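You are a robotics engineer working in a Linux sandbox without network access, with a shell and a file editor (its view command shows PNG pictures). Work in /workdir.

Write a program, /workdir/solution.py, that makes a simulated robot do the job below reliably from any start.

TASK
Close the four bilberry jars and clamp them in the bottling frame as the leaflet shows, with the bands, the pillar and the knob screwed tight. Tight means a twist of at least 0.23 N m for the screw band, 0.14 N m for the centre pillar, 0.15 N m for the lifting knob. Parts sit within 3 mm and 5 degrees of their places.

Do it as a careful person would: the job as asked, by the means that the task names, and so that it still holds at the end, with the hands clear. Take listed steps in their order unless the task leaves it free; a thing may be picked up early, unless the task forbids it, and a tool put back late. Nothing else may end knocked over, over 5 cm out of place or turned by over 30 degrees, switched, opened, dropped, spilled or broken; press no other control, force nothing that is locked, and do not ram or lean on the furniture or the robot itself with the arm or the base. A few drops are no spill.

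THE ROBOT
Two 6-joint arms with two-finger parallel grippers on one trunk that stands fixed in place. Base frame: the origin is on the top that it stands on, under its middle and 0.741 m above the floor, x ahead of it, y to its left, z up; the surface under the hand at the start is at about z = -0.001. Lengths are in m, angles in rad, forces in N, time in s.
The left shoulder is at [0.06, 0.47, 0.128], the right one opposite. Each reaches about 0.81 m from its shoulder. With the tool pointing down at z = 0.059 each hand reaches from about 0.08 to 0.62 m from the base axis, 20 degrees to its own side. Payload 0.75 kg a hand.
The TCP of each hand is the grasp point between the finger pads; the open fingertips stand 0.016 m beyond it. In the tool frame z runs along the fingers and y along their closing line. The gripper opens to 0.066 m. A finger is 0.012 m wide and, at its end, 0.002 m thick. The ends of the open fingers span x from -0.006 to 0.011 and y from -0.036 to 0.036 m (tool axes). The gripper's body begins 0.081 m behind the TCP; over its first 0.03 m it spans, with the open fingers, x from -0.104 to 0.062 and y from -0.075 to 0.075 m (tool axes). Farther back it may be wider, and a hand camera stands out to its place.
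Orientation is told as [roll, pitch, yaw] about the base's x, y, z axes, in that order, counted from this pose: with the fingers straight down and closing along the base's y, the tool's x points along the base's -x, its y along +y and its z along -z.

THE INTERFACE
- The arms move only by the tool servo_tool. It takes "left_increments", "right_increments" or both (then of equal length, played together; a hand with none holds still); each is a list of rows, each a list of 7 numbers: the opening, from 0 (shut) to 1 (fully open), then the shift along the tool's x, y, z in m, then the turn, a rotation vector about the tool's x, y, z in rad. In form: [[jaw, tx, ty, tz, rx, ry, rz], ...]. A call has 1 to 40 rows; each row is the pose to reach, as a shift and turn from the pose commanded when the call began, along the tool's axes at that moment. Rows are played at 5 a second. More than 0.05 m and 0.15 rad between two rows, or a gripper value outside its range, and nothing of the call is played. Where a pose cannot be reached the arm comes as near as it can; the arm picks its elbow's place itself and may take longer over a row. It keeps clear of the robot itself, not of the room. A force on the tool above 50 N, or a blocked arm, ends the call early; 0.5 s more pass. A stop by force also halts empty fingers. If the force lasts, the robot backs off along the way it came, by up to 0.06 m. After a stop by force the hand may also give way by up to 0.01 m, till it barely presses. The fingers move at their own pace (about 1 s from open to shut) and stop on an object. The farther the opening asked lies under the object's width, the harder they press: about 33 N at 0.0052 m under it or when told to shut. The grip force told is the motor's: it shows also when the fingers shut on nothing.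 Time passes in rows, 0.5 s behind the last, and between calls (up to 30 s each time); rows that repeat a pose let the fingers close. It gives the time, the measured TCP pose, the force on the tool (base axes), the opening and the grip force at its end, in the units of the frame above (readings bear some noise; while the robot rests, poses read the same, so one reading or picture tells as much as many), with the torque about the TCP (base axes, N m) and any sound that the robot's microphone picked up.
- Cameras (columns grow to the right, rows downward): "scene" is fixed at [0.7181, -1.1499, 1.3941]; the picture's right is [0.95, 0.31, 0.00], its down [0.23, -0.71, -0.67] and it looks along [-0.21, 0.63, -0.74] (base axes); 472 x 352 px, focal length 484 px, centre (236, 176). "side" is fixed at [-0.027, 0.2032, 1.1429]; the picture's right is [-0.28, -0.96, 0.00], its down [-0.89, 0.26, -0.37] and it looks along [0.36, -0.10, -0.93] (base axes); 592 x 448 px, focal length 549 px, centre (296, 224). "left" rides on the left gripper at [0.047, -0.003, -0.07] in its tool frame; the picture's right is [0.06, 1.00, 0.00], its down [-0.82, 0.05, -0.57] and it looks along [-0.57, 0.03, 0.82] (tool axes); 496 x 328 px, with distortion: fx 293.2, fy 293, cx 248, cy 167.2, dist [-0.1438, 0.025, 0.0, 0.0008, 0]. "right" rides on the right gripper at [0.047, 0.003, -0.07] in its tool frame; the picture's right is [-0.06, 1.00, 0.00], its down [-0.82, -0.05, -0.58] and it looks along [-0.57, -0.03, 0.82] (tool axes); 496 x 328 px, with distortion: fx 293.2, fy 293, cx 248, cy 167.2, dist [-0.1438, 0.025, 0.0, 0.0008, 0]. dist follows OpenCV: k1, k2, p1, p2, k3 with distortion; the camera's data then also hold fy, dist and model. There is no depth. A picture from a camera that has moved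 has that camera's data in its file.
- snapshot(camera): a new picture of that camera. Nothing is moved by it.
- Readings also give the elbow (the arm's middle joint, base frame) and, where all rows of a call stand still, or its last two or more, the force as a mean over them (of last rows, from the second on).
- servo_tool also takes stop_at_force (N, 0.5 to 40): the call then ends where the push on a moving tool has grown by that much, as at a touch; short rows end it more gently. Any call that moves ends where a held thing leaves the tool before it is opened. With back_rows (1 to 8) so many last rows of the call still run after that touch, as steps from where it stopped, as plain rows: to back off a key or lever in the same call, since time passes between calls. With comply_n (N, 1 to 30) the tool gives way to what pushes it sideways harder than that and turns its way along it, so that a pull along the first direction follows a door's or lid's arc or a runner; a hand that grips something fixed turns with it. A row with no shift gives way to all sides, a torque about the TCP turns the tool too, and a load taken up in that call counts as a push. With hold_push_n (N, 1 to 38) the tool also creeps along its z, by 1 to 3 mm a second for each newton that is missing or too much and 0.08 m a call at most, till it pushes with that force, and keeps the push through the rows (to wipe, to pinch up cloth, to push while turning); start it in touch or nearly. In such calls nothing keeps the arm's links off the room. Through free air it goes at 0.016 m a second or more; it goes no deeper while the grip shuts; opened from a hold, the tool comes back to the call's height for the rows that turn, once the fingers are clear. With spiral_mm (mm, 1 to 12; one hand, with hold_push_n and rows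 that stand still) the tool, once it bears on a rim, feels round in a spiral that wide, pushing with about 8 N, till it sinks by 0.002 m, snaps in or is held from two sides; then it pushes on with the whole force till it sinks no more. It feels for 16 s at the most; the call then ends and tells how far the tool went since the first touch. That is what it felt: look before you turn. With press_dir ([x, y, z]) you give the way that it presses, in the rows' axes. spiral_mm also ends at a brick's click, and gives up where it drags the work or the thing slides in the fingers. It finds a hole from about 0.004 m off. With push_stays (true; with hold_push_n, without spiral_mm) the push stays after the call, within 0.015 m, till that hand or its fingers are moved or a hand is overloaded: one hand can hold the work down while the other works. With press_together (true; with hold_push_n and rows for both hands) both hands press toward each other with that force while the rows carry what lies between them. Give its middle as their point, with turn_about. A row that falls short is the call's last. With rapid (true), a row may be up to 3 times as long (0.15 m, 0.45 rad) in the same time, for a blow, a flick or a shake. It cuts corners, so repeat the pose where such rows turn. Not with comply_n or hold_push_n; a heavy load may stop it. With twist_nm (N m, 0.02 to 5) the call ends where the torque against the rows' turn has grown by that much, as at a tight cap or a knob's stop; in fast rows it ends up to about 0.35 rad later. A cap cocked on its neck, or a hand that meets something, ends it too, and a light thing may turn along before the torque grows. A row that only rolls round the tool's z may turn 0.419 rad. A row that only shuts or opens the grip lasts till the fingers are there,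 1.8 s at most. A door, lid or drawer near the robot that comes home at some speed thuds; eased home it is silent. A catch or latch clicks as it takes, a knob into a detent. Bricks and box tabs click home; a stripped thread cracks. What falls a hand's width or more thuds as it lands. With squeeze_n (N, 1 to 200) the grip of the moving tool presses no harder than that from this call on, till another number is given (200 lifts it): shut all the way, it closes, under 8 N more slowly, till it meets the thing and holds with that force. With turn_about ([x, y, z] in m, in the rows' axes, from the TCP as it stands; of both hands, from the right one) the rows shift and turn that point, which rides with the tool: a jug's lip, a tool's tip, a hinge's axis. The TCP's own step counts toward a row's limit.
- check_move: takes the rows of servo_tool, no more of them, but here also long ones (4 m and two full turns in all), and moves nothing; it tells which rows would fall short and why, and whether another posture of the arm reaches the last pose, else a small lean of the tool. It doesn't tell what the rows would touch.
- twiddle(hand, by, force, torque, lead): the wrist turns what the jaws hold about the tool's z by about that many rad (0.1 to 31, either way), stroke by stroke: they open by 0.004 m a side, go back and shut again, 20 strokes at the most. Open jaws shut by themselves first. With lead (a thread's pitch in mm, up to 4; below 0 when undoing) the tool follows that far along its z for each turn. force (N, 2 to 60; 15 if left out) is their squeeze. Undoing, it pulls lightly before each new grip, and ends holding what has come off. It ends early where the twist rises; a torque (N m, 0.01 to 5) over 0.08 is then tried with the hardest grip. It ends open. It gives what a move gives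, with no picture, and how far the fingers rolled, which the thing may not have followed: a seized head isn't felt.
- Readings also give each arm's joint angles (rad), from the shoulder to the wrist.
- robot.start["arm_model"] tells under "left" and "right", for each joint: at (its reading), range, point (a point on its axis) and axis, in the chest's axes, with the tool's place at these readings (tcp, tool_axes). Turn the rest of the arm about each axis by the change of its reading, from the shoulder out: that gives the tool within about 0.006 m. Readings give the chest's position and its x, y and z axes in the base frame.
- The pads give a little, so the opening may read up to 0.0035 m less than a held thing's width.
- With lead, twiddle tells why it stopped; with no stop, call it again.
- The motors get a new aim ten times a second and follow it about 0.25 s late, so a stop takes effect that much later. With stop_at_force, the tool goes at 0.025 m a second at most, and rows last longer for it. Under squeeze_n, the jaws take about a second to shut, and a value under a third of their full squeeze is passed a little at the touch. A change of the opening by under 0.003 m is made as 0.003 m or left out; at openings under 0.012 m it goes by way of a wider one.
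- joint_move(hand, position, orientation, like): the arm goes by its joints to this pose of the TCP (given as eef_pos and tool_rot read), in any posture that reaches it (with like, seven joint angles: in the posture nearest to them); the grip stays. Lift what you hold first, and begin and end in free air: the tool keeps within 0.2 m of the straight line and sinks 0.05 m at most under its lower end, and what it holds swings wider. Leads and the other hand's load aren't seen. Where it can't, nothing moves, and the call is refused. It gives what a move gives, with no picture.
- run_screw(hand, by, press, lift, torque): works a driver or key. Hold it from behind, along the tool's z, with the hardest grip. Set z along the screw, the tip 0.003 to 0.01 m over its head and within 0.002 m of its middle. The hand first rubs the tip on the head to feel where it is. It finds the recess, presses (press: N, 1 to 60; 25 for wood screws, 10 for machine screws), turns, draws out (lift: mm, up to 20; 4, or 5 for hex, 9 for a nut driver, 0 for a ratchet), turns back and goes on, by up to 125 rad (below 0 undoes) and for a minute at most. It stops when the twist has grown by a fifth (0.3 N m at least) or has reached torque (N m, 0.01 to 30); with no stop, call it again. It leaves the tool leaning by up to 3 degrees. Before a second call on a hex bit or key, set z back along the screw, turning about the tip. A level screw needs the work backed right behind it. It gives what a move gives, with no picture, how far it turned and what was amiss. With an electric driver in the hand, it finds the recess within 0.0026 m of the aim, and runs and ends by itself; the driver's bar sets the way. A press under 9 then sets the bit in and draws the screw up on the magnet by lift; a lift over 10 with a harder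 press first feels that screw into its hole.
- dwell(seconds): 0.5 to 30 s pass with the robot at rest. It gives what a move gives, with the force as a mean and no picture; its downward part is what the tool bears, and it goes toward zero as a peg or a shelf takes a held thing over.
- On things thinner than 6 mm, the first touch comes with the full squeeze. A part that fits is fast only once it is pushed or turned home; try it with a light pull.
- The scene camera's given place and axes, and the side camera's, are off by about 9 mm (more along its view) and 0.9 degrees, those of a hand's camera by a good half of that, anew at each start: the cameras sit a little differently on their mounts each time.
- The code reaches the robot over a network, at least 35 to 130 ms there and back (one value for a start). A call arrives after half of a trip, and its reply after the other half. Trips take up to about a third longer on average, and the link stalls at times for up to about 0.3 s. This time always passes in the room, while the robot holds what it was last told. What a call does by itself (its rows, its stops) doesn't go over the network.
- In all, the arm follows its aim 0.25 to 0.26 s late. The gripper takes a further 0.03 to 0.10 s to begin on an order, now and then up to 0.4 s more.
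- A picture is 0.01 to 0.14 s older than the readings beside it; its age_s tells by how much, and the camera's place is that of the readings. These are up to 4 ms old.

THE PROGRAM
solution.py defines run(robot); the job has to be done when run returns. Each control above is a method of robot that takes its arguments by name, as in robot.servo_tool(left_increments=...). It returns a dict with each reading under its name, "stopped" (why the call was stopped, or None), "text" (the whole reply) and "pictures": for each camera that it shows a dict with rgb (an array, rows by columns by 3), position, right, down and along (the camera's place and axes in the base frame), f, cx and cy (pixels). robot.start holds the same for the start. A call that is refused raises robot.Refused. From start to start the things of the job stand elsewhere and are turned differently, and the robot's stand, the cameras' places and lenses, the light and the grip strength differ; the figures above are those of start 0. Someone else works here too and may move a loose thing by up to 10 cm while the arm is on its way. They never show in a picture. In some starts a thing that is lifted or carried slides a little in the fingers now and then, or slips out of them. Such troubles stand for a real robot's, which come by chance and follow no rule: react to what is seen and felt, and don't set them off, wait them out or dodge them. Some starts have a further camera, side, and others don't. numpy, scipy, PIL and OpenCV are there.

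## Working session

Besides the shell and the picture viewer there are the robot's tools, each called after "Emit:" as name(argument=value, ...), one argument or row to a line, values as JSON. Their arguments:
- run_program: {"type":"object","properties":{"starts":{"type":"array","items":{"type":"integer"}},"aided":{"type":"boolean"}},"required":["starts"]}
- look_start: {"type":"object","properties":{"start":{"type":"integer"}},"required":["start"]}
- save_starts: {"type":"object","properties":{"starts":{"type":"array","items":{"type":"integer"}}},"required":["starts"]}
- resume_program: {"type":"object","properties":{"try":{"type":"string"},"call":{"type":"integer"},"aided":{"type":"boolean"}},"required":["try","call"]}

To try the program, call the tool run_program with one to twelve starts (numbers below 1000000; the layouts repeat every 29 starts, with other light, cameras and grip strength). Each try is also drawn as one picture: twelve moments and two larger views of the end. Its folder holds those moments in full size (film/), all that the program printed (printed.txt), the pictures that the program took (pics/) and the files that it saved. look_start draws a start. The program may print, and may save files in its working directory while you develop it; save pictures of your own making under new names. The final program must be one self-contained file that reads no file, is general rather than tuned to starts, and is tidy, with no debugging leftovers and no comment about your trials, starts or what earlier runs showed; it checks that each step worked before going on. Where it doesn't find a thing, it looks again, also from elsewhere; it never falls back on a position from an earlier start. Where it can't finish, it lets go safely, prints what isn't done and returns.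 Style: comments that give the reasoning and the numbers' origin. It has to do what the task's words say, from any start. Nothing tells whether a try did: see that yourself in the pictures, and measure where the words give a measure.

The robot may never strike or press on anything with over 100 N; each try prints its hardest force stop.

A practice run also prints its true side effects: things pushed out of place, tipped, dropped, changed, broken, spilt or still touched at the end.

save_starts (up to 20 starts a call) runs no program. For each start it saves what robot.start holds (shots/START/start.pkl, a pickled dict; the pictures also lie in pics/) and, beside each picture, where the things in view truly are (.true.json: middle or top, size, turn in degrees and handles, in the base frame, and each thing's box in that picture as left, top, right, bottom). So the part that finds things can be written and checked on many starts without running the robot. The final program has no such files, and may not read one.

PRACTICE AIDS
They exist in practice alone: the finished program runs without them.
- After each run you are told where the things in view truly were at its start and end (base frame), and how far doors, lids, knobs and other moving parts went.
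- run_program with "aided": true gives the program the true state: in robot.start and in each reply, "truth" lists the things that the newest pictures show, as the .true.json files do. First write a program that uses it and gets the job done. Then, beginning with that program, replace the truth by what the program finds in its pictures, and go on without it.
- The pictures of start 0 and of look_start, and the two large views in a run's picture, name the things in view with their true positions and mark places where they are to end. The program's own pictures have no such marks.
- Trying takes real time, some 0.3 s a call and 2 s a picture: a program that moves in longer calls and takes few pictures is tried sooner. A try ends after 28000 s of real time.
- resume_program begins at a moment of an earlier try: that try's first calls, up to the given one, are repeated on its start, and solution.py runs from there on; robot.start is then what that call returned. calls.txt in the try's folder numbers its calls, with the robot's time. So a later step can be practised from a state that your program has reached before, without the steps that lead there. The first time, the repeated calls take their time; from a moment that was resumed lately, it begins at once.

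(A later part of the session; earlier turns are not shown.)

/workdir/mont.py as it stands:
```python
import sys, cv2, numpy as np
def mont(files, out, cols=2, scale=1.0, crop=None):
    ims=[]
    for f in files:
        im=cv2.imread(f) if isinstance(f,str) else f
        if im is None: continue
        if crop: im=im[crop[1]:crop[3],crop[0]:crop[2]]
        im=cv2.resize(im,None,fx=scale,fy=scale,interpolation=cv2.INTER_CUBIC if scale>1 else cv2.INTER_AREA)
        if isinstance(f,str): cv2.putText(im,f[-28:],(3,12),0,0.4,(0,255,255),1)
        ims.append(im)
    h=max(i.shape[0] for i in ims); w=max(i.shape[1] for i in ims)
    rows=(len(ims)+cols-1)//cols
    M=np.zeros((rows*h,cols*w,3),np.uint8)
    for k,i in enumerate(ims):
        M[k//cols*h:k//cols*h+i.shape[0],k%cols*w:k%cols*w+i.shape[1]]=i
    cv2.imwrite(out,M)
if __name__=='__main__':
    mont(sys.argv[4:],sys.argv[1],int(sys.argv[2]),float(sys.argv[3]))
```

Emit:
run_program(
  starts=[0],
  aided=true,
)

```text
start 0: the program ran to its end; ended at 22 s after 30 calls; force stops 0; side effects: none; picture: runs/003_start0/film.png
truly, at the start (base frame, m): bottling frame middle [0.336, 0.044, 0.022], turned -77.0 degrees; bilberry jar middle [0.097, 0.101, 0.039], turned -65.0 degrees; sealing ring middle [0.311, -0.131, 0.025], turned -82.0 degrees; glass disc middle [0.398, -0.201, 0.005], turned -79.0 degrees; bilberry jar middle [0.37, 0.318, 0.039], turned 172.0 degrees; sealing ring middle [0.384, -0.12, 0.025], turned -82.0 degrees; glass disc middle [0.136, -0.07, 0.005], turned -42.0 degrees; bilberry jar middle [0.463, 0.28, 0.039], turned -136.0 degrees; sealing ring middle [0.458, -0.109, 0.025], turned -82.0 degrees; glass disc middle [0.35, -0.382, 0.005], turned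 -72.0 degrees; bilberry jar middle [0.172, 0.299, 0.039], turned -47.0 degrees; sealing ring middle [0.531, -0.099, 0.025], turned -82.0 degrees; glass disc middle [0.551, -0.341, 0.005], turned -145.0 degrees; keeper plate middle [0.283, 0.486, 0.01], turned 81.0 degrees; screw band middle [0.438, -0.327, 0.009], turned 119.0 degrees; screw band middle [0.172, -0.173, 0.009], turned -28.0 degrees
truly, at the end (base frame, m): bottling frame middle [0.336, 0.044, 0.022], turned -77.0 degrees; bilberry jar middle [0.097, 0.101, 0.039], turned -65.0 degrees; sealing ring middle [0.311, -0.131, 0.025], turned -82.0 degrees; glass disc middle [0.398, -0.201, 0.005], turned -79.0 degrees; bilberry jar middle [0.37, 0.318, 0.039], turned 172.0 degrees; sealing ring middle [0.384, -0.12, 0.025], turned -82.0 degrees; glass disc middle [0.136, -0.07, 0.005], turned -42.0 degrees; bilberry jar middle [0.463, 0.28, 0.039], turned -136.0 degrees; sealing ring middle [0.458, -0.109, 0.025], turned -82.0 degrees; glass disc middle [0.35, -0.382, 0.005], turned -72.0 degrees; bilberry jar middle [0.172, 0.299, 0.039], turned -47.0 degrees; sealing ring middle [0.531, -0.099, 0.025], turned -82.0 degrees; glass disc middle [0.551, -0.341, 0.005], turned -145.0 degrees; keeper plate middle [0.283, 0.486, 0.01], turned 81.0 degrees; screw band middle [0.438, -0.327, 0.009], turned 119.0 degrees; screw band middle [0.172, -0.173, 0.009], turned -28.0 degrees
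923]
[0.3374, 0.0983, 0.2398] [0.014, 0.01, -0.003] 11.9 [5.9, -7.4, 4.0] [0.93, 0.408, 0.0, 0.962, 0.0, 1.791, 0.925]
[0.3366, 0.0977, 0.2392] [0.017, 0.012, -0.003] 12.6 [4.0, -4.7, 1.8] [0.932, 0.408, 0.0, 0.965, 0.0, 1.791, 0.927]
[0.3366, 0.0977, 0.2392] [0.017, 0.012, -0.003] 13.4 [4.3, -4.9, 1.4] [0.932, 0.408, 0.0, 0.965, 0.0, 1.791, 0.927]
[0.3357, 0.0973, 0.2393] [0.017, 0.012, -0.003] 14.2 [3.9, -5.1, 2.4] [0.934, 0.408, 0.0, 0.965, 0.0, 1.791, 0.929]
[0.3347, 0.0975, 0.2378] [0.021, 0.016, -0.004] 14.9 [7.6, -9.7, 5.9] [0.935, 0.408, 0.0, 0.97, 0.0, 1.791, 0.93]
[0.3346, 0.0978, 0.2368] [0.022, 0.017, -0.003] 15.7 [4.2, -4.5, 0.4] [0.935, 0.408, 0.0, 0.974, 0.0, 1.789, 0.932]
[0.3347, 0.0977, 0.2368] [0.022, 0.016, -0.003] 16.5 [4.9, -7.0, 3.1] [0.935, 0.408, 0.0, 0.974, 0.0, 1.789, 0.932]
[0.3347, 0.0977, 0.2368] [0.022, 0.016, -0.003] 17.2 [0.6, -1.7, -1.3] [0.935, 0.408, 0.0, 0.974, 0.0, 1.789, 0.932]
[0.3354, 0.0979, 0.2376] [0.021, 0.016, -0.002] 18.0 [-4.7, 6.0, -7.0] [0.934, 0.408, 0.0, 0.97, 0.0, 1.789, 0.93]
[0.336, 0.0984, 0.2378] [0.021, 0.016, -0.002] 18.8 [-3.4, 3.2, -4.0] [0.932, 0.408, 0.0, 0.97, 0.0, 1.789, 0.929]
[0.3364, 0.0977, 0.2391] [0.015, 0.012, -0.002] 19.6 [-5.9, 7.8, -6.2] [0.932, 0.408, 0.0, 0.965, 0.0, 1.789, 0.929]
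[0.3382, 0.0989, 0.2402] [0.014, 0.011, -0.002] 20.3 [-6.6, 8.2, -6.0] [0.927, 0.408, 0.0, 0.962, 0.0, 1.791, 0.925]
[0.3387, 0.099, 0.2432] [0.011, 0.009, -0.002] 21.1 [-8.2, 8.6, -6.6] [0.927, 0.408, 0.0, 0.951, 0.0, 1.798, 0.923]
taken
['stopped', 'text', 'taken', 'truth', 'pictures']
left hand would fall short: row 1 (row 1: the arm is stretched; short by 0.224 m and 0.0 rad; no clear posture reaches the last pose from here)
['stopped', 'text', 'left hand would fall short', 'truth', 'pictures']
time: 22.3
left_eef_pos: [0.3387, 0.099, 0.2432]
left_tool_rot: [0.011, 0.009, -0.002]
left_wrist_force: [-7.1, 8.3, -6.9]
left_mean force: [-7.01, 8.53, -6.82]
left_moment: [-0.16, -0.15, 0.06]
left_gripper_width: 0.066
left_grasp_force: 0.1
left_joint angles: [0.927, 0.408, 0.0, 0.951, 0.0, 1.798,
['stopped', 'text', 'time', 'left_eef_pos', 'left_tool_rot', 'left_wrist_force', 'left_mean force', 'left_moment', 'left_gripper_width', 'left_grasp_force', 'left_joint angles', 'left_elbow', 'right_eef_pos', 'right_tool_rot', 'right_wrist_force', 'right_mean force', 'right_moment', 'right_gripper_width', 'right_grasp_force', 'right_joint angles', 'right_elbow', 'chest position', 'chest axes', 'truth', 'pictures']
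```

```bash
cd /workdir; ls -R runs | head -40; head -c 4500 runs/003_start0/printed.txt; head -5 runs/003_start0/calls.txt
```

```text
runs:
003_start0

runs/003_start0:
calls.txt
film
film.png
pics
printed.txt
solution.py

runs/003_start0/film:
00_0s.png
01_0s.png
02_6s.png
03_6s.png
04_11s.png
05_11s.png
06_16s.png
07_16s.png
08_22s.png
09_22s.png
10_22s.png
11_22s.png

runs/003_start0/pics:
000_left.json
000_left.png
000_right.json
000_right.png
000_scene.json
000_scene.png
000_side.json
000_side.png
031_left.json
031_left.png
/workdir/runs/003_start0 3.13.15 (main, Aug  5 2026, 12:25:43) [GCC 15.3.0]
['bottling frame', 'bilberry jar', 'sealing ring', 'glass disc', 'bilberry jar', 'sealing ring', 'glass disc', 'bilberry jar', 'sealing ring', 'glass disc', 'bilberry jar', 'sealing ring', 'glass disc', 'keeper plate', 'screw band', 'screw band']
time: 1.0
left_eef_pos: [0.3379, 0.1022, 0.2595]
left_tool_rot: [0.004, 0.002, -0.002]
left_wrist_force: [-8.3, 10.1, -8.0]
left_moment: [-0.12, -0.11, 0.03]
left_gripper_width: 0.066
left_grasp_force: 0.1
left_joint angles: [0.923, 0.401, 0.0, 0.904, 0.0, 1.84, 0.92]
left_elbow: [0.164, 0.3329, 0.3807]
right_eef_pos: [0.3003, -0.1882, 0.2915]
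right_tool_rot: [-0.01, 0.005, 0.0]
right_wrist_force: [1.9, 1.7, 2.1]
right_moment: [-0.07, 0.09, 0.02]
right_gripper_width: 0.066
right_grasp_force: 0.0
right_joint angles: [0.866, 0.07, 0.0, 1.272, -0.002, 1.812, 0.864]
right_elbow: [0.112, -0.4091, 0.4233]
left joints allow a turn about the tool's z of: [3.84, -2.094]
chest position: [-0.0, -0.0, 0.128]
chest axes: [[1.0, 0.0, 0.0], [0.0, 1.0, 0.0], [0.0, 0.0, 1.0]]
['stopped', 'text', 'time', 'left_eef_pos', 'left_tool_rot', 'left_wrist_force', 'left_moment', 'left_gripper_width', 'left_grasp_force', 'left_joint angles', 'left_elbow', 'right_eef_pos', 'right_tool_rot', 'right_wrist_force', 'right_moment', 'right_gripper_width', 'right_grasp_force', 'right_joint angles', 'right_elbow', "left joints allow a turn about the tool's z of", 'chest position', 'chest axes', 'truth', 'pictures'] []
[0.3377, 0.1025, 0.2602] [0.004, 0.002, -0.002] 1.7
[0.3377, 0.1025, 0.2602] [0.004, 0.002, -0.002] 2.5
[0.3379, 0.1022, 0.2597] [0.004, 0.004, -0.002] 3.3 [-5.4, 6.6, -4.8] [0.923, 0.403, 0.0, 0.901, 0.0, 1.843, 0.92]
[0.3383, 0.1019, 0.2582] [0.005, 0.004, -0.002] 4.0 [-6.2, 7.6, -4.4] [0.923, 0.407, 0.0, 0.901, 0.0, 1.841, 0.92]
[0.3394, 0.1002, 0.2576] [0.0, 0.0, -0.002] 4.8 [2.4, -3.0, 5.3] [0.923, 0.408, 0.0, 0.901, 0.0, 1.833, 0.92]
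[0.3398, 0.0999, 0.2561] [-0.002, -0.002, -0.002] 5.6 [2.1, -3.2, 5.5] [0.923, 0.408, 0.0, 0.908, 0.0, 1.826, 0.92]
[0.3399, 0.0999, 0.2528] [0.002, 0.002, -0.002] 6.4 [3.0, -3.8, 5.3] [0.923, 0.408, 0.0, 0.918, 0.0, 1.819, 0.92]
[0.3402, 0.0994, 0.2526] [0.0, 0.0, -0.002] 7.1 [2.6, -3.5, 4.2] [0.923, 0.408, 0.0, 0.92, 0.0, 1.815, 0.92]
[0.3403, 0.0991, 0.2476] [0.003, 0.003, -0.002] 7.9 [3.8, -5.5, 3.7] [0.923, 0.408, 0.0, 0.935, 0.0, 1.803, 0.92]
[0.3403, 0.099, 0.2447] [0.007, 0.005, -0.002] 8.7 [5.3, -6.4, 5.4] [0.923, 0.408, 0.0, 0.946, 0.0, 1.796, 0.92]
[0.3402, 0.099, 0.2428] [0.009, 0.005, -0.002] 9.4 [4.8, -6.1, 5.2] [0.923, 0.408, 0.0, 0.951, 0.0, 1.792, 0.92]
[0.3399, 0.0993, 0.2414] [0.01, 0.009, -0.002] 10.2 [5.0, -6.2, 4.1] [0.923, 0.408, 0.0, 0.956, 0.0, 1.791, 0.92]
[0.3382, 0.0986, 0.24] [0.014, 0.01, -0.003] 11.0 [6.2, -7.3, 5.8] [0.927, 0.408, 0.0, 0.962, 0.0, 1.791, 0.923]
[0.3374, 0.0983, 0.2398] [0.014, 0.01, -0.003] 11.9 [5.9, -7.4, 4.0] [0.93, 0.408, 0.0, 0.962, 0.0, 1.791, 0.925]
[0.3366, 0.0977, 0.2392] [0.017, 0.012, -0.003] 12.6 [4.0, -4.7, 1.8] [0.932, 0.408, 0.0, 0.965, 0.0, 1.791, 0.927]
[0.3366, 0.0977, 0.2392] [0.017, 0.012, -0.003] 13.4 [4.3, -4.9, 1.4] [0.932, 0.408, 0.0, 0.965, 0.0, 1.791, 0.927]
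[0.3357, 0.0973, 0.2393] [0.017, 0.012, -0.003] 14.2 [3.9, -5.1, 2.4] [0.934, 0.408, 0.0, 0.965, 0.0, 1.791, 0.929]
[0.3347, 0.0975, 0.2378] [0.021, 0.016, -0.004] 14.9 [7.6, -9.7, 5.9] [0.935, 0.408, 0.0, 0.97, 0.0, 1.791, 0.93]
[0.3346, 0.0978, 0.2368] [0.022, 0.017, -0.003] 15.7 [4.2, -4.5, 0.4] [0.935, 0.408, 0.0, 0.974, 0.0, 1.789, 0.932]
[0.3347, 0.0977, 0.2368] [0.022, 0.016, -0.003] 16.5 [4.9, -7.0, 3.1] [0.935, 0.408, 0.0, 0.974, 0.0, 1.789, 0.932]
[0.3347, 0.0977, 0.2368] [0.022, 0.016, -0.003] 17.2 [0.6, -1.7, -1.3] [0.935, 0.408, 0.0, 0.974, 0.0, 1.789, 0.932]
[0.3354, 0.0979, 0.2376] [0.021, 0.016, -0.002] 18.0 [-4.7, 6.0, -7.0] [0.934, 0.408, 0.0, 0.97, 0.0, 1.789, 0.93]
[0.336, 0.0984, 0.2378] [0.021, 0.016, -0.002] 18.8 [-3.4, 3.2, -4.0] [0.932, 0.408, 0.0, 0.97, 0.0, 1.789, 0.929]
[0.3364, 0.0977, 0.2391] [0.015, 0.012, -0.002] 19.6 [-5.9, 7.8, -6.2] [0.932, 0.408, 0.0, 0.965, 0.0, 1.789, 0.929]
[0.3382, 0.0989, 0.2402] [0.014, 0.011, -0.002] 20.3 [-6.6, 8.2, -6.0] [0.927, 0.408, 0.0, 0.962, 0.0, 1.791, 0.925]
[0.3387, 0.099, 0.2432] [0.011, 0.009, -0.002] 21.1 [-8.2, 8.6, -6.6] [0.927, 0.408, 0.0, 0.951, 0.0, 1.798, 0.923]
taken
['stopped', 'text', 'taken', 'truth', 'pictures']
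left hand would fall short: row 1 (row 1: the arm is stretched; 1 1.0 s servo_tool
2 1.7 s servo_tool
3 2.5 s servo_tool
4 3.3 s servo_tool
5 4.0 s servo_tool
```

```bash
cd /workdir; cat > st3.py <<'E'
import pickle, json, numpy as np, cv2
from scipy.spatial.transform import Rotation as Rot
from scipy.optimize import least_squares
np.set_printoptions(precision=1,suppress=True,linewidth=200)
R0=np.diag([-1.,1,-1])
def proj(c,Rc,pc,X):
    Y=(X-pc)@Rc; x=Y[:,0]/Y[:,2]; y=Y[:,1]/Y[:,2]; r2=x*x+y*y
    k1,k2,p1,p2,k3=c['dist']; g=1+k1*r2+k2*r2*r2
    return np.c_[c['cx']+c['f']*(x*g+2*p1*x*y+p2*(r2+2*x*x)),c['cy']+c['fy']*(y*g+p1*(r2+2*y*y)+2*p2*x*y)]
a=np.linspace(0,2*np.pi,64)
for s in range(20):
    d=pickle.load(open(f'shots/{s}/start.pkl','rb'))
    for h in ['right']:
        c=d['pictures'][h]; Rc=np.c_[c['right'],c['down'],c['along']]; pc=c['position']
        T=[t for t in json.load(open(f'shots/{s}/pics/000_{h}.true.json'))['things'] if 'box' in t and t['name'] in('sealing ring','glass disc','screw band') and t['box'][0]>0 and t['box'][1]>0 and t['box'][2]<496]
        def res(x):
            R=Rot.from_rotvec(x[3:]).as_matrix()@Rc; o=[]
            for t in T:
                r=t['size'][0]/2
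                X=np.vstack([np.c_[t['centre'][0]+r*np.cos(a),t['centre'][1]+r*np.sin(a),a*0+z] for z in t['foot_top_z']])
                u=proj(c,R,pc+x[:3],X); o+=list(np.r_[u.min(0),u.max(0)]-t['box'])
            return np.array(o)
        f=least_squares(res,np.zeros(6)); x=f.x
        p=np.array(d[h+'_eef_pos'])
        dt=pc+x[:3]+Rot.from_rotvec(x[3:]).apply(p-pc)-p
        print(s,h,len(T),'rms0 %.1f rms %.2f'%(np.std(res(np.zeros(6))),np.std(f.fun)),'cam',x[:3]*1e3,'tcp',dt*1e3,'deg',np.degrees(x[3:]),np.round(d[h+'_joint angles'],2), f.fun.reshape(-1,4).mean(0))
E
python3 st3.py
```

```text
0 right 8 rms0 7.1 rms 0.98 cam [ 5.7 -6.1  8.2] tcp [ 1.2 -5.1  5.2] deg [ 1.9  3.6 -1.8] [ 0.9  0.1  0.   1.3 -0.   1.8  0.9] [-0.3 -0.3  0.2  0.3]
1 right 4 rms0 7.2 rms 3.11 cam [ 44.6 -38.4  30.3] tcp [ 33.9 -29.9  24.1] deg [4.2 8.4 4.4] [0.9 0.2 0.  1.3 0.  1.6 0.9] [-1.5 -0.8  1.5  0.8]
2 right 4 rms0 11.6 rms 6.47 cam [ 9.4 15.2 24.8] tcp [ 3.4 12.7 21.3] deg [ 1.1  4.4 -4.9] [0.7 0.1 0.  1.5 0.  1.6 0.7] [-2.8 -1.7  3.   1.4]
3 right 6 rms0 4.6 rms 3.92 cam [ 0.3  3.8 -4.2] tcp [-0.3  1.4 -4.5] deg [-0.4  0.4 -2.3] [0.9 0.1 0.  1.4 0.  1.6 0.9] [-2.  -1.1  1.7  0.8]
4 right 5 rms0 6.8 rms 3.19 cam [ 2.4 -5.6 -0.9] tcp [-0.  -3.8 -2.6] deg [-1.1  2.2  3.9] [0.9 0.2 0.  1.2 0.  1.8 0.9] [-0.6 -2.4  0.6  2.4]
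5 right 5 rms0 8.4 rms 1.84 cam [-10.7  16.6  -6.7] tcp [-7.8 17.9 -4.8] deg [ 0.3 -2.3  1.1] [0.9 0.3 0.  1.1 0.  1.8 0.9] [-0.3 -0.5  0.3  0.5]
6 right 6 rms0 12.4 rms 7.27 cam [  7.2 -30.9  -4.9] tcp [  9.1 -25.   -3.7] deg [ 2.4 -1.5  3.6] [0.7 0.1 0.  1.5 0.  1.6 0.7] [-1.9 -3.   1.9  2.9]
7 right 6 rms0 3.4 rms 2.10 cam [-8.4  8.8  1.8] tcp [-6.5  6.   3.4] deg [-2.2 -1.6 -0.3] [ 0.3 -0.1  0.   1.7 -0.   1.6  0.3] [-0.2  0.   0.2 -0.1]
8 right 7 rms0 5.9 rms 3.51 cam [  5.8   7.2 -11.3] tcp [  4.2   1.1 -11.7] deg [-3.  1. -3.] [0.9 0.3 0.  1.1 0.  1.7 0.9] [-0.5 -1.8  0.6  1.9]
9 right 3 rms0 12.4 rms 5.95 cam [-63.3  25.2 -18.6] tcp [-51.2  23.9  -8.6] deg [  1.5 -11.   -3.2] [ 0.7  0.1  0.   1.4 -0.   1.7  0.7] [-2.5 -3.1  2.4  3. ]
10 right 5 rms0 13.1 rms 5.03 cam [  3.9 -17.8  -1.2] tcp [  2.4 -18.4  -2.1] deg [ 3.6  0.8 -6.1] [0.7 0.2 0.  1.4 0.  1.6 0.7] [-0.1 -2.   0.2  2.1]
11 right 5 rms0 5.7 rms 2.62 cam [ -4.5 -10.4 -12. ] tcp [ 0.5 -6.6 -8.5] deg [ 2.8 -4.2  0.6] [0.7 0.2 0.  1.4 0.  1.6 0.7] [ 0.5 -0.8 -0.5  0.9]
12 right 6 rms0 12.6 rms 5.00 cam [  3.2  16.1 -19. ] tcp [  8.7  11.5 -14.4] deg [-3.6 -4.7 -0.4] [0.9 0.2 0.  1.2 0.  1.8 0.9] [-2.3 -1.9  2.2  1.8]
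13 right 4 rms0 14.1 rms 0.77 cam [-9.2  1.3 -0.7] tcp [-8.6  5.1 -0.4] deg [ 4.2 -0.5 -1.6] [ 0.6  0.1  0.   1.4 -0.   1.6  0.6] [ 0.  -0.4 -0.   0.4]
14 right 6 rms0 2.6 rms 0.97 cam [-1.5 -3.6  2.2] tcp [-1.3 -4.1  2.3] deg [ 0.1 -0.1 -0.7] [ 0.9  0.1  0.   1.3 -0.   1.8  0.9] [ 0.2 -0.1 -0.2  0.1]
15 right 0 rms0 nan rms nan cam [0. 0. 0.] tcp [0. 0. 0.] deg [0. 0. 0.] [ 0.  -0.1  0.   1.7 -0.   1.5  0. ] [nan nan nan nan]
16 right 6 rms0 11.9 rms 0.95 cam [ 4.6 -2.7 -4.6] tcp [ 6.6 -5.3 -3. ] deg [-1.7 -1.7 -0.6] [0.9 0.1 0.  1.3 0.  1.8 0.9] [ 0.2 -0.2 -0.2  0.2]
17 right 5 rms0 2.4 rms 1.65 cam [-7.9  0.7  1.1] tcp [-6.9 -0.3  1.9] deg [-0.2 -1.  -0.9] [0.9 0.3 0.  1.2 0.  1.6 0.9] [-0.3 -0.9  0.3  0.9]
18 right 4 rms0 8.9 rms 1.14 cam [4.8 0.2 3.8] tcp [-0.7 -0.4  0.3] deg [ 0.8  4.3 -2. ] [ 0.7  0.2  0.   1.4 -0.   1.6  0.7] [ 0.3 -0.2 -0.3  0.2]
19 right 7 rms0 3.8 rms 0.95 cam [ 3.  -2.7 -9.1] tcp [ 4.4 -1.9 -8.2] deg [-0.8 -1.   2.1] [0.9 0.1 0.  1.2 0.  1.9 0.9] [-0.2 -0.4  0.2  0.3]
numpy/_core/_methods.py:222: RuntimeWarning: Degrees of freedom <= 0 for slice
  ret = _var(a, axis=axis, dtype=dtype, out=out, ddof=ddof,
numpy/_core/_methods.py:180: RuntimeWarning: invalid value encountered in divide
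  arrmean = um.true_divide(arrmean, div, out=arrmean,
numpy/_core/_methods.py:214: RuntimeWarning: invalid value encountered in scalar divide
  ret = ret.dtype.type(ret / rcount)
/workdir/st3.py:26: RuntimeWarning: Mean of empty slice.
  print(s,h,len(T),'rms0 %.1f rms %.2f'%(np.std(res(np.zeros(6))),np.std(f.fun)),'cam',x[:3]*1e3,'tcp',dt*1e3,'deg',np.degrees(x[3:]),np.round(d[h+'_joint angles'],2), f.fun.reshape(-1,4).mean(0))
numpy/_core/_methods.py:136: RuntimeWarning: invalid value encountered in divide
  ret = um.true_divide(
```

```bash
cd /workdir; cat > rect.py <<'E'
import pickle, json, numpy as np, cv2, sys
from mont import mont
def rect(c,z=0,res=0.0034):
    xs=np.arange(0.8,-0.2,-res); ys=np.arange(0.75,-0.75,-res)
    Y,X=np.meshgrid(ys,xs); P=np.dstack([X,Y,X*0+z])-c['position']
    u=c['cx']+c['f']*(P@c['right'])/(P@c['along']); v=c['cy']+c['f']*(P@c['down'])/(P@c['along'])
    im=cv2.remap(c['rgb'][...,::-1].copy(),u.astype('f4'),v.astype('f4'),cv2.INTER_LINEAR)
    for x in np.arange(0,.61,.2):
        for y in np.arange(-.6,.61,.2): cv2.circle(im,(int((.75-y)/res),int((.8-x)/res)),1,(0,0,255),-1)
    return im
ims=[]
for s in range(29):
    d=pickle.load(open(f'shots/{s}/start.pkl','rb'))
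    im=rect(d['pictures']['side']); cv2.putText(im,str(s),(3,20),0,.7,(0,255,255),2); ims.append(im)
mont(ims[:16],'tmp/a.png',4); mont(ims[16:],'tmp/b.png',4)
E
python3 rect.py
```

```text
(no output)
```

View /workdir/tmp/a.png

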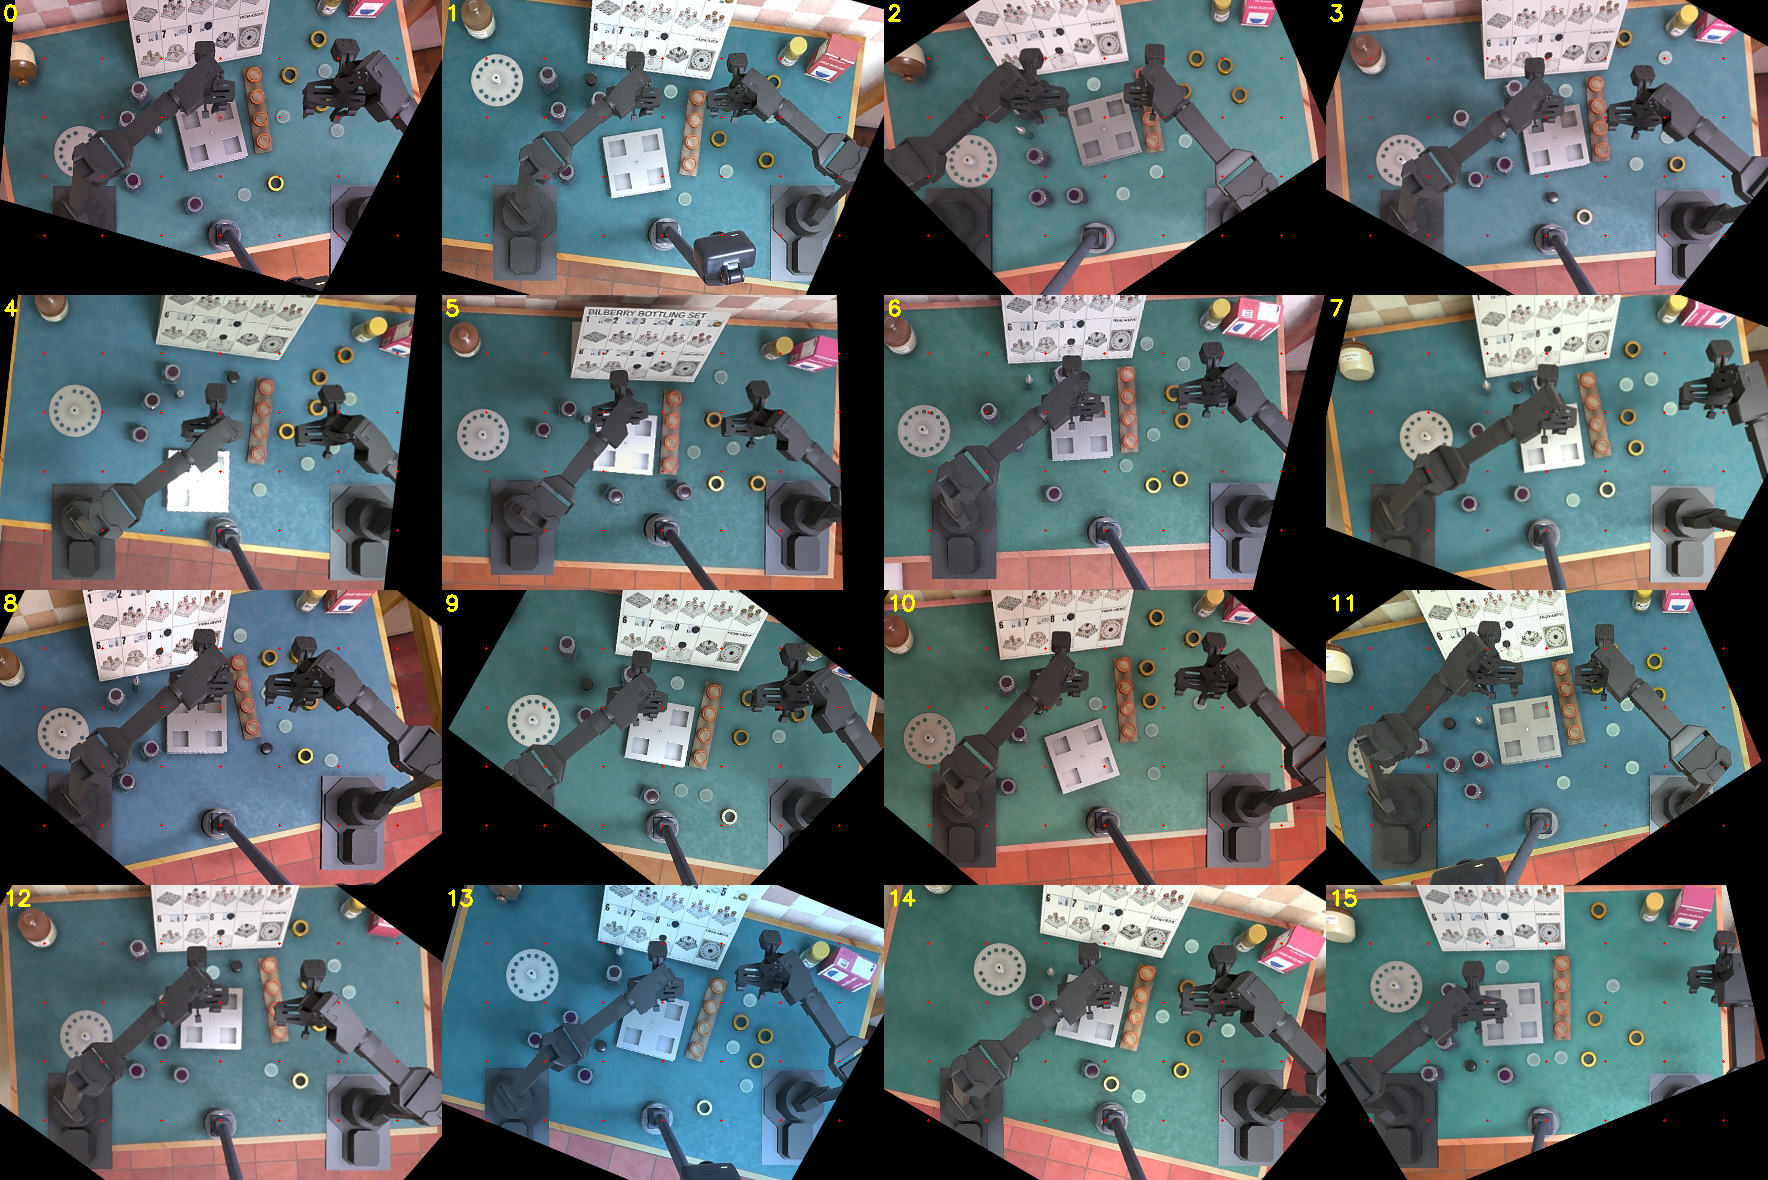

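View /workdir/tmp/b.png

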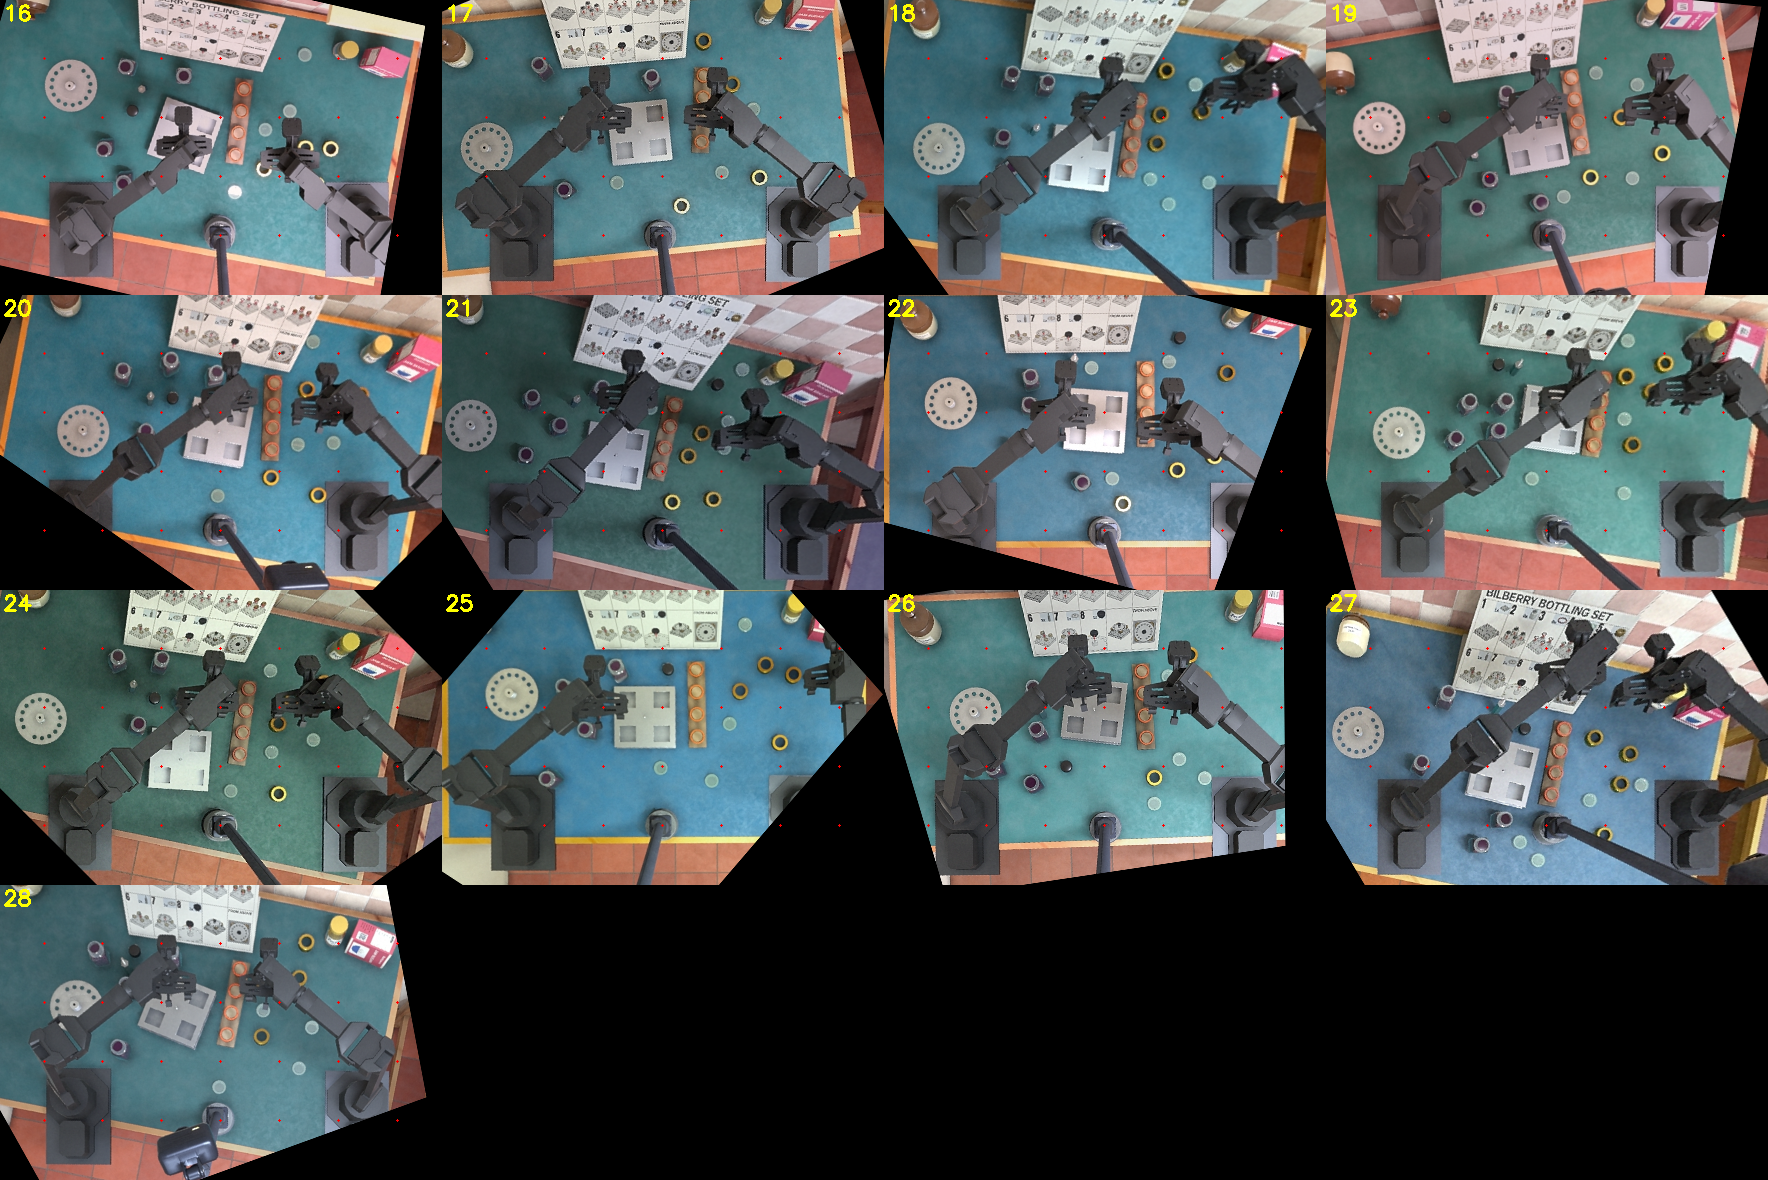

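```bash
cd /workdir; mkdir -p x; cat > x/base0.py <<'E'
import numpy as np, pickle, time, cv2
from scipy.spatial.transform import Rotation as Rot
np.set_printoptions(precision=4,suppress=True,linewidth=200)
DOWN=np.diag([-1.,1,-1])
def rv(v): return Rot.from_rotvec(v).as_matrix()
def lg(R): return Rot.from_matrix(R).as_rotvec()
def Rz(a): return rv([0,0,a])
def Ry(a): return rv([0,a,0])
def Rx(a): return rv([a,0,0])
def wrap(a): return (a+np.pi)%(2*np.pi)-np.pi
def ori(yaw,pitch=0,roll=0):
    "pitch>0: fingers point forward (along yaw)"
    return Rz(yaw)@Ry(-pitch)@Rx(roll)@DOWN
J=[0,1,3,4,5,6]
class Kin:
    def __init__(s,m,chest):
        s.at=np.array(m['at'])[J]; s.rng=np.array(m['range'])[J]; s.pt=np.array(m['point'])[J]+chest
        s.ax=np.array(m['axis'])[J]; s.ax/=np.linalg.norm(s.ax,axis=1)[:,None]
        s.tcp=np.array(m['tcp'])+chest; s.R=Rot.from_matrix(np.array(m['tool_axes']).T).as_matrix()
    def fk(s,q,jac=False):
        R=np.eye(3); t=np.zeros(3); A=[];P=[]
        Q=rv(s.ax*(q-s.at)[:,None])
        for i in range(6):
            A.append(R@s.ax[i]);P.append(R@s.pt[i]+t)
            t=t+R@(s.pt[i]-Q[i]@s.pt[i]); R=R@Q[i]
        p=R@s.tcp+t
        if jac:
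            A=np.array(A);P=np.array(P); return p,R@s.R,np.vstack([np.cross(A,p-P).T,A.T])
        return p,R@s.R
    def ik(s,p,R,q):
        q=q.copy()
        for it in range(60):
            a,B,Jm=s.fk(q,True); e=np.r_[p-a,lg(R@B.T)]
            if np.abs(e).max()<1e-6: return q if (q>s.rng[:,0]).all() and (q<s.rng[:,1]).all() else None
            d=np.linalg.solve(Jm.T@Jm+1e-6*np.eye(6),Jm.T@e); q+=d/max(1,np.abs(d).max()/0.3)
        return None
LOG=[]
class Arm:
    def __init__(s,robot,name):
        s.robot=robot; s.n=name; s.k=Kin(robot.start['arm_model'][name],np.array([0,0,.128])); s.read(robot.start); s.cp,s.cR=s.p.copy(),s.R.copy(); s.jaw=1.0 if s.w>0.064 else 0
        s.sh=s.k.pt[1]; s.sg=-1 if name=='left' else 1
    def read(s,r):
        n=s.n; s.p=np.array(r[n+'_eef_pos']); s.R=Rot.from_euler('xyz',r[n+'_tool_rot']).as_matrix()@DOWN
        s.q=np.array(r[n+'_joint angles'])[J]; s.F=np.array(r.get(n+'_mean force',r[n+'_wrist_force'])); s.M=np.array(r[n+'_moment']); s.w=r[n+'_gripper_width']; s.g=r[n+'_grasp_force']; s.r=r
    def log(s,kind,**k):
        LOG.append(dict(kind=kind,n=s.n,p=s.p,R=s.R,q=s.q,F=s.F,M=s.M,w=s.w,g=s.g,cp=s.cp,cR=s.cR,text=s.r['text'],t=s.r['time'],**k))
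    def play(s,poses,**kw):
        rows=[[float(s.jaw)]+list(map(float,np.r_[s.cR.T@(p-s.cp),lg(s.cR.T@R)])) for p,R in poses]
        r=s.robot.servo_tool(**{s.n+'_increments':rows},**kw); s.read(r); s.cp,s.cR=poses[-1]
        if r['stopped']: print('STOP',r['stopped']); s.cp,s.cR=s.p.copy(),s.R.copy()
        s.log('move',kw=kw); return r
    def line(s,p,R=None,step=0.03,hold=2,**kw):
        p=np.array(p,float); R=s.cR if R is None else R
        w=lg(R@s.cR.T); n=int(max(1,np.ceil(max(np.linalg.norm(p-s.cp)/step,np.linalg.norm(w)/0.13))))
        return s.play([(s.cp+(p-s.cp)*k/n,rv(w*k/n)@s.cR) for k in list(range(1,n+1))+[n]*hold],**kw)
    def az(s,p): return np.arctan2(p[1]-s.sh[1],p[0]-s.sh[0])
    def solve(s,p,R):
        a=s.az(p-0.2*R[:,2]); yaw=np.arctan2(-R[0,1],R[1,1])
        return s.k.ik(p,R,np.array([s.sg*a,0.3,1.2,0,1.6,-s.sg*wrap(yaw-a)]))
    def go(s,p,R):
        p=np.array(p,float); q1=s.solve(p,R)
        if q1 is None or q1[2]<0.15: print('unreachable',p); return False
        q0=s.k.ik(s.cp,s.cR,s.q)
        for n in range(1,200):
            P=[s.k.fk(q0+(q1-q0)*k/n) for k in range(n+1)]
            if all(np.linalg.norm(a[0]-b[0])<0.035 and np.linalg.norm(lg(a[1].T@b[1]))<0.14 for a,b in zip(P,P[1:])): break
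        P=P[1:]+[P[-1]]*3
        while P: s.play(P[:40]); P=P[40:]
        return True
    def snap(s,tag=''):
        r=s.robot.snapshot(camera=s.n); s.log('snap',pic=r['pictures'][s.n],truth=r.get('truth'),tag=tag); return r
    def look(s,X,d,dyaw=0,pitch=0,roll=0,tag='',ang=0.42):
        X=np.array(X,float); R=ori(s.az(X)+dyaw,pitch,roll)
        p=X-R@(np.array([0.047,0,-0.07])+d*np.array([-np.sin(ang),0,np.cos(ang)]))
        if s.go(p,R): s.snap(tag); print(tag,len([l for l in LOG if l['kind']=='snap'])-1,p,(s.p-s.cp)*1e3,lg(s.R@s.cR.T))
    def show(s,tag=''):
        ex=[l for l in s.r['text'].split('\n') if not l.startswith(('left_','right_','chest','time')) and 'joints allow' not in l]
        print(tag,'t',s.r['time'],'p',s.p,'d',np.round((s.p-s.cp)*1e3,1),'F',np.round(s.F,1),'M',s.M,'w',s.w,'g',s.g,*ex)
def things(r,name): return [t for t in r['truth'] if t['name']==name]
def run(robot):
    try: main(robot)
    finally: pickle.dump(LOG,open('log.pkl','wb'))
E
cat > x/e1.py <<'E'
def main(robot):
    L=Arm(robot,'left'); Rr=Arm(robot,'right'); S=robot.start
    Rr.go([0.3,-0.45,0.25],ori(0))
    fr=np.array(things(S,'bottling frame')[0]['centre'])
    for d in (0.3,0.22):
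        for dy in (-1.6,-0.8,0,0.8,1.6,2.4):
            if dy>-1: L.look(fr,d,dy,0,tag='frame',ang=0.35)
    for dy in (0,1.5):
        for pi,ro in((-0.4,0),(0.4,0),(0,0.35),(0,-0.35)): L.look(fr,0.28,dy,pi,ro,tag='frame',ang=0.35)
    L.go([0.35,0.3,0.25],ori(0))
    j=min([np.array(t['centre']) for t in things(S,'bilberry jar')],key=lambda c:c[0])
    L.look(j,0.22,0,0,tag='jar');L.look(j,0.16,0,0,tag='jar');L.look(j,0.18,0,-0.4,tag='jar');L.look(j,0.2,0,-0.2,tag='jar')
    L.go([0.35,0.4,0.25],ori(0))
    k=np.array(things(S,'keeper plate')[0]['centre'])
    L.look(k,0.25,0,0,tag='plate');L.look(k,0.13,0,0,tag='plate');L.look(k,0.14,0,0.7,tag='plate',ang=0.5);L.look(k,0.14,0,-0.4,tag='plate')
    L.go([0.4,0.3,0.25],ori(0))
    L.look([0.535,0.247,0.02],0.22,0,0,tag='knob'); L.look([0.52,0.13,0.05],0.22,0.6,0,tag='pillar'); L.look([0.52,0.13,0.06],0.2,0.6,0.7,tag='pillar',ang=0.5)
    for z,x in((0.07,0.64),(0.19,0.71)):
        for y in (0.2,0.12,0.04,-0.04):
            X=np.array([x,y,z]); L.look(X,0.2,-L.az(X)-0.1,0.65,tag='leaf',ang=0.5)
    L.go([0.3,0.45,0.25],ori(0))
    for nm in ('sealing ring','glass disc','screw band'):
        c=min([np.array(t['centre']) for t in things(S,nm)],key=lambda c:abs(np.linalg.norm(c-Rr.sh)-0.45))
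        Rr.look(c,0.22,0,0,tag=nm);Rr.look(c,0.12,0,0,tag=nm);Rr.look(c,0.14,0,0.75,tag=nm,ang=0.5);Rr.look(c,0.13,0,-0.4,tag=nm);Rr.look(c,0.22,0,-0.4,tag=nm)
    for dy in (0,-0.8):
        for pi in (0.3,0.6): Rr.look(fr,0.28,dy,pi,tag='frame',ang=0.35)
E
cat x/base0.py x/e1.py > solution.py
```

```text
(no output)
```

Emit:
run_program(
  starts=[1],
  aided=true,
)

```text
start 1: the program ran to its end; ended at 143 s after 107 calls; force stops 2, the hardest at 54 N; side effects: none; picture: runs/004_start1/film.png
truly, at the start (base frame, m): bottling frame middle [0.236, 0.095, 0.018], turned -171.0 degrees; bilberry jar middle [0.396, 0.354, 0.036], turned -115.0 degrees; sealing ring middle [0.233, -0.083, 0.021], turned -97.0 degrees; glass disc middle [0.119, -0.07, 0.001], turned 112.0 degrees; bilberry jar middle [0.195, 0.328, 0.036], turned 53.0 degrees; sealing ring middle [0.306, -0.092, 0.021], turned -97.0 degrees; glass disc middle [0.213, -0.21, 0.001], turned -129.0 degrees; bilberry jar middle [0.509, 0.389, 0.036], turned 122.0 degrees; sealing ring middle [0.38, -0.1, 0.021], turned -97.0 degrees; glass disc middle [0.482, -0.021, 0.001], turned -20.0 degrees; bilberry jar middle [0.429, 0.221, 0.036], turned 69.0 degrees; sealing ring middle [0.453, -0.109, 0.021], turned -97.0 degrees; glass disc middle [0.399, -0.357, 0.001], turned -169.0 degrees; keeper plate middle [0.522, 0.566, 0.006], turned -168.0 degrees; screw band middle [0.321, -0.183, 0.005], turned -98.0 degrees; screw band middle [0.249, -0.342, 0.005], turned -133.0 degrees
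truly, at the end (base frame, m): bottling frame middle [0.236, 0.095, 0.018], turned -171.0 degrees; bilberry jar middle [0.396, 0.354, 0.036], turned -115.0 degrees; sealing ring middle [0.233, -0.083, 0.021], turned -97.0 degrees; glass disc middle [0.119, -0.07, 0.001], turned 112.0 degrees; bilberry jar middle [0.195, 0.328, 0.036], turned 53.0 degrees; sealing ring middle [0.306, -0.092, 0.021], turned -97.0 degrees; glass disc middle [0.213, -0.21, 0.001], turned -129.0 degrees; bilberry jar middle [0.509, 0.389, 0.036], turned 122.0 degrees; sealing ring middle [0.38, -0.1, 0.021], turned -97.0 degrees; glass disc middle [0.482, -0.021, 0.001], turned -20.0 degrees; bilberry jar middle [0.429, 0.221, 0.036], turned 69.0 degrees; sealing ring middle [0.453, -0.109, 0.021], turned -97.0 degrees; glass disc middle [0.399, -0.357, 0.001], turned -169.0 degrees; keeper plate middle [0.506, 0.561, 0.006], turned -163.0 degrees; screw band middle [0.321, -0.183, 0.005], turned -98.0 degrees; screw band middle [0.249, -0.342, 0.005], turned -133.0 degrees
 [-1.5396  2.6397  1.1846] [-0.0021  0.0113  0.0066]
leaf 28 [0.5377 0.1303 0.1244] [-0.2396  3.2398  0.9846] [-0.005   0.0065  0.0028]
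leaf 29 [0.5377 0.0503 0.1244] [1.5604 2.2397 3.0846] [0.0006 0.006  0.002 ]
unreachable [ 0.5377 -0.0297  0.1244]
leaf 30 [0.6077 0.2103 0.2444] [  5.3604  -3.2603 -25.1154] [0.0165 0.0496 0.0032]
leaf 31 [0.6077 0.1303 0.2444] [0.561  1.8393 0.2851] [-0.0032  0.0084  0.001 ]
unreachable [0.6077 0.0503 0.2444]
unreachable [ 0.6077 -0.0297  0.2444]
sealing ring 32 [ 0.2156 -0.122   0.1519] [ 0.5292 -6.8111  0.5204] [-0.0035 -0.0028 -0.0034]
sealing ring 33 [ 0.2322 -0.0848  0.0606] [ 0.8882 -5.0368  1.7293] [-0.0035 -0.0028 -0.0004]
sealing ring 34 [ 0.2123 -0.1293  0.046 ] [-0.687  -0.0652 -3.8639] [-0.0118 -0.002   0.0005]
sealing ring 35 [ 0.2385 -0.0707  0.0682] [ 2.0188 -0.6614  2.0029] [ 0.0021 -0.005   0.0011]
sealing ring 36 [ 0.2377 -0.0724  0.1582] [  0.8535  -0.1178 -15.5787] [-0.0334  0.011   0.0012]
glass disc 37 [ 0.1128 -0.1123  0.1319] [ 0.8319  2.7502 -6.6795] [-0.0201 -0.0061 -0.0003]
glass disc 38 [ 0.1187 -0.0719  0.0406] [ 0.6818 -2.0894  0.0293] [-0.0043 -0.0085  0.0017]
glass disc 39 [ 0.1116 -0.1202  0.026 ] [ 7.906  17.3105 -6.164 ] [-0.1229  0.0164 -0.0122]
STOP stopped in row 3 (right hand): the force on the tool passed its limit at 53 N (the readings are from after the stop); the commanded pose is now the measured one
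glass disc 40 [ 0.121  -0.0567  0.0482] [0. 0. 0.] [0. 0. 0.]
glass disc 41 [ 0.1207 -0.0585  0.1382] [ 0.6028 -2.5062  0.321 ] [ 0.0112  0.0002 -0.0061]
screw band 42 [ 0.2923 -0.2146  0.1359] [ 0.1336 -1.3041 -6.2793] [-0.0023  0.0183 -0.0019]
screw band 43 [ 0.3197 -0.1844  0.0446] [-1.0006 -2.5712 -0.4707] [ 0.0103  0.0068 -0.0038]
screw band 44 [ 0.2869 -0.2205  0.03  ] [-2.4528 -0.0511 -5.9639] [ 0.0031  0.0151 -0.0086]
STOP stopped in row 5 (right hand): the force on the tool passed its limit at 54 N (the readings are from after the stop); the commanded pose is now the measured one
screw band 45 [ 0.33   -0.1731  0.0522] [0. 0. 0.] [0. 0. 0.]
screw band 46 [ 0.3288 -0.1744  0.1422] [-2.6251 -0.4046 -0.0789] [ 0.0122  0.0001 -0.0053]
frame 47 [ 0.2051 -0.0042  0.1879] [  3.2904   2.3654 -10.2189] [-0.0181  0.0057 -0.0098]
frame 48 [ 0.1916 -0.0477  0.1496] [ 0.945   2.0784 -8.936 ] [-0.0146  0.0002 -0.0056]
frame 49 [0.1433 0.0481 0.1879] [-0.1418 -1.2704  2.3806] [ 0.0044 -0.0045 -0.0042]
frame 50 [0.1027 0.0275 0.1496] [ -0.1836   0.4222 -11.536 ] [-0.0206 -0.0105 -0.0086]
```

```bash
cd /workdir; cat > snaps.py <<'E'
import sys,pickle,cv2,glob
from mont import mont
d=glob.glob('runs/%s*'%sys.argv[1])[0]
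S=[l for l in pickle.load(open(d+'/log.pkl','rb')) if l['kind']=='snap']
ims=[]
for i in eval(sys.argv[5]):
    im=S[i]['pic']['rgb'][::-1,::-1,::-1].copy(); cv2.putText(im,'%d %s'%(i,S[i]['tag']),(3,14),0,.45,(0,255,255)); ims.append(im)
mont(ims,sys.argv[2],int(sys.argv[3]),float(sys.argv[4]))
E
python3 snaps.py 004 tmp/a.png 3 1.2 "[27,28,29,30,31,26,24,25,22]"; python3 snaps.py 004 tmp/b.png 3 1.2 "[17,18,21,33,34,38,39,43,44]"
```

```text
(no output)
```

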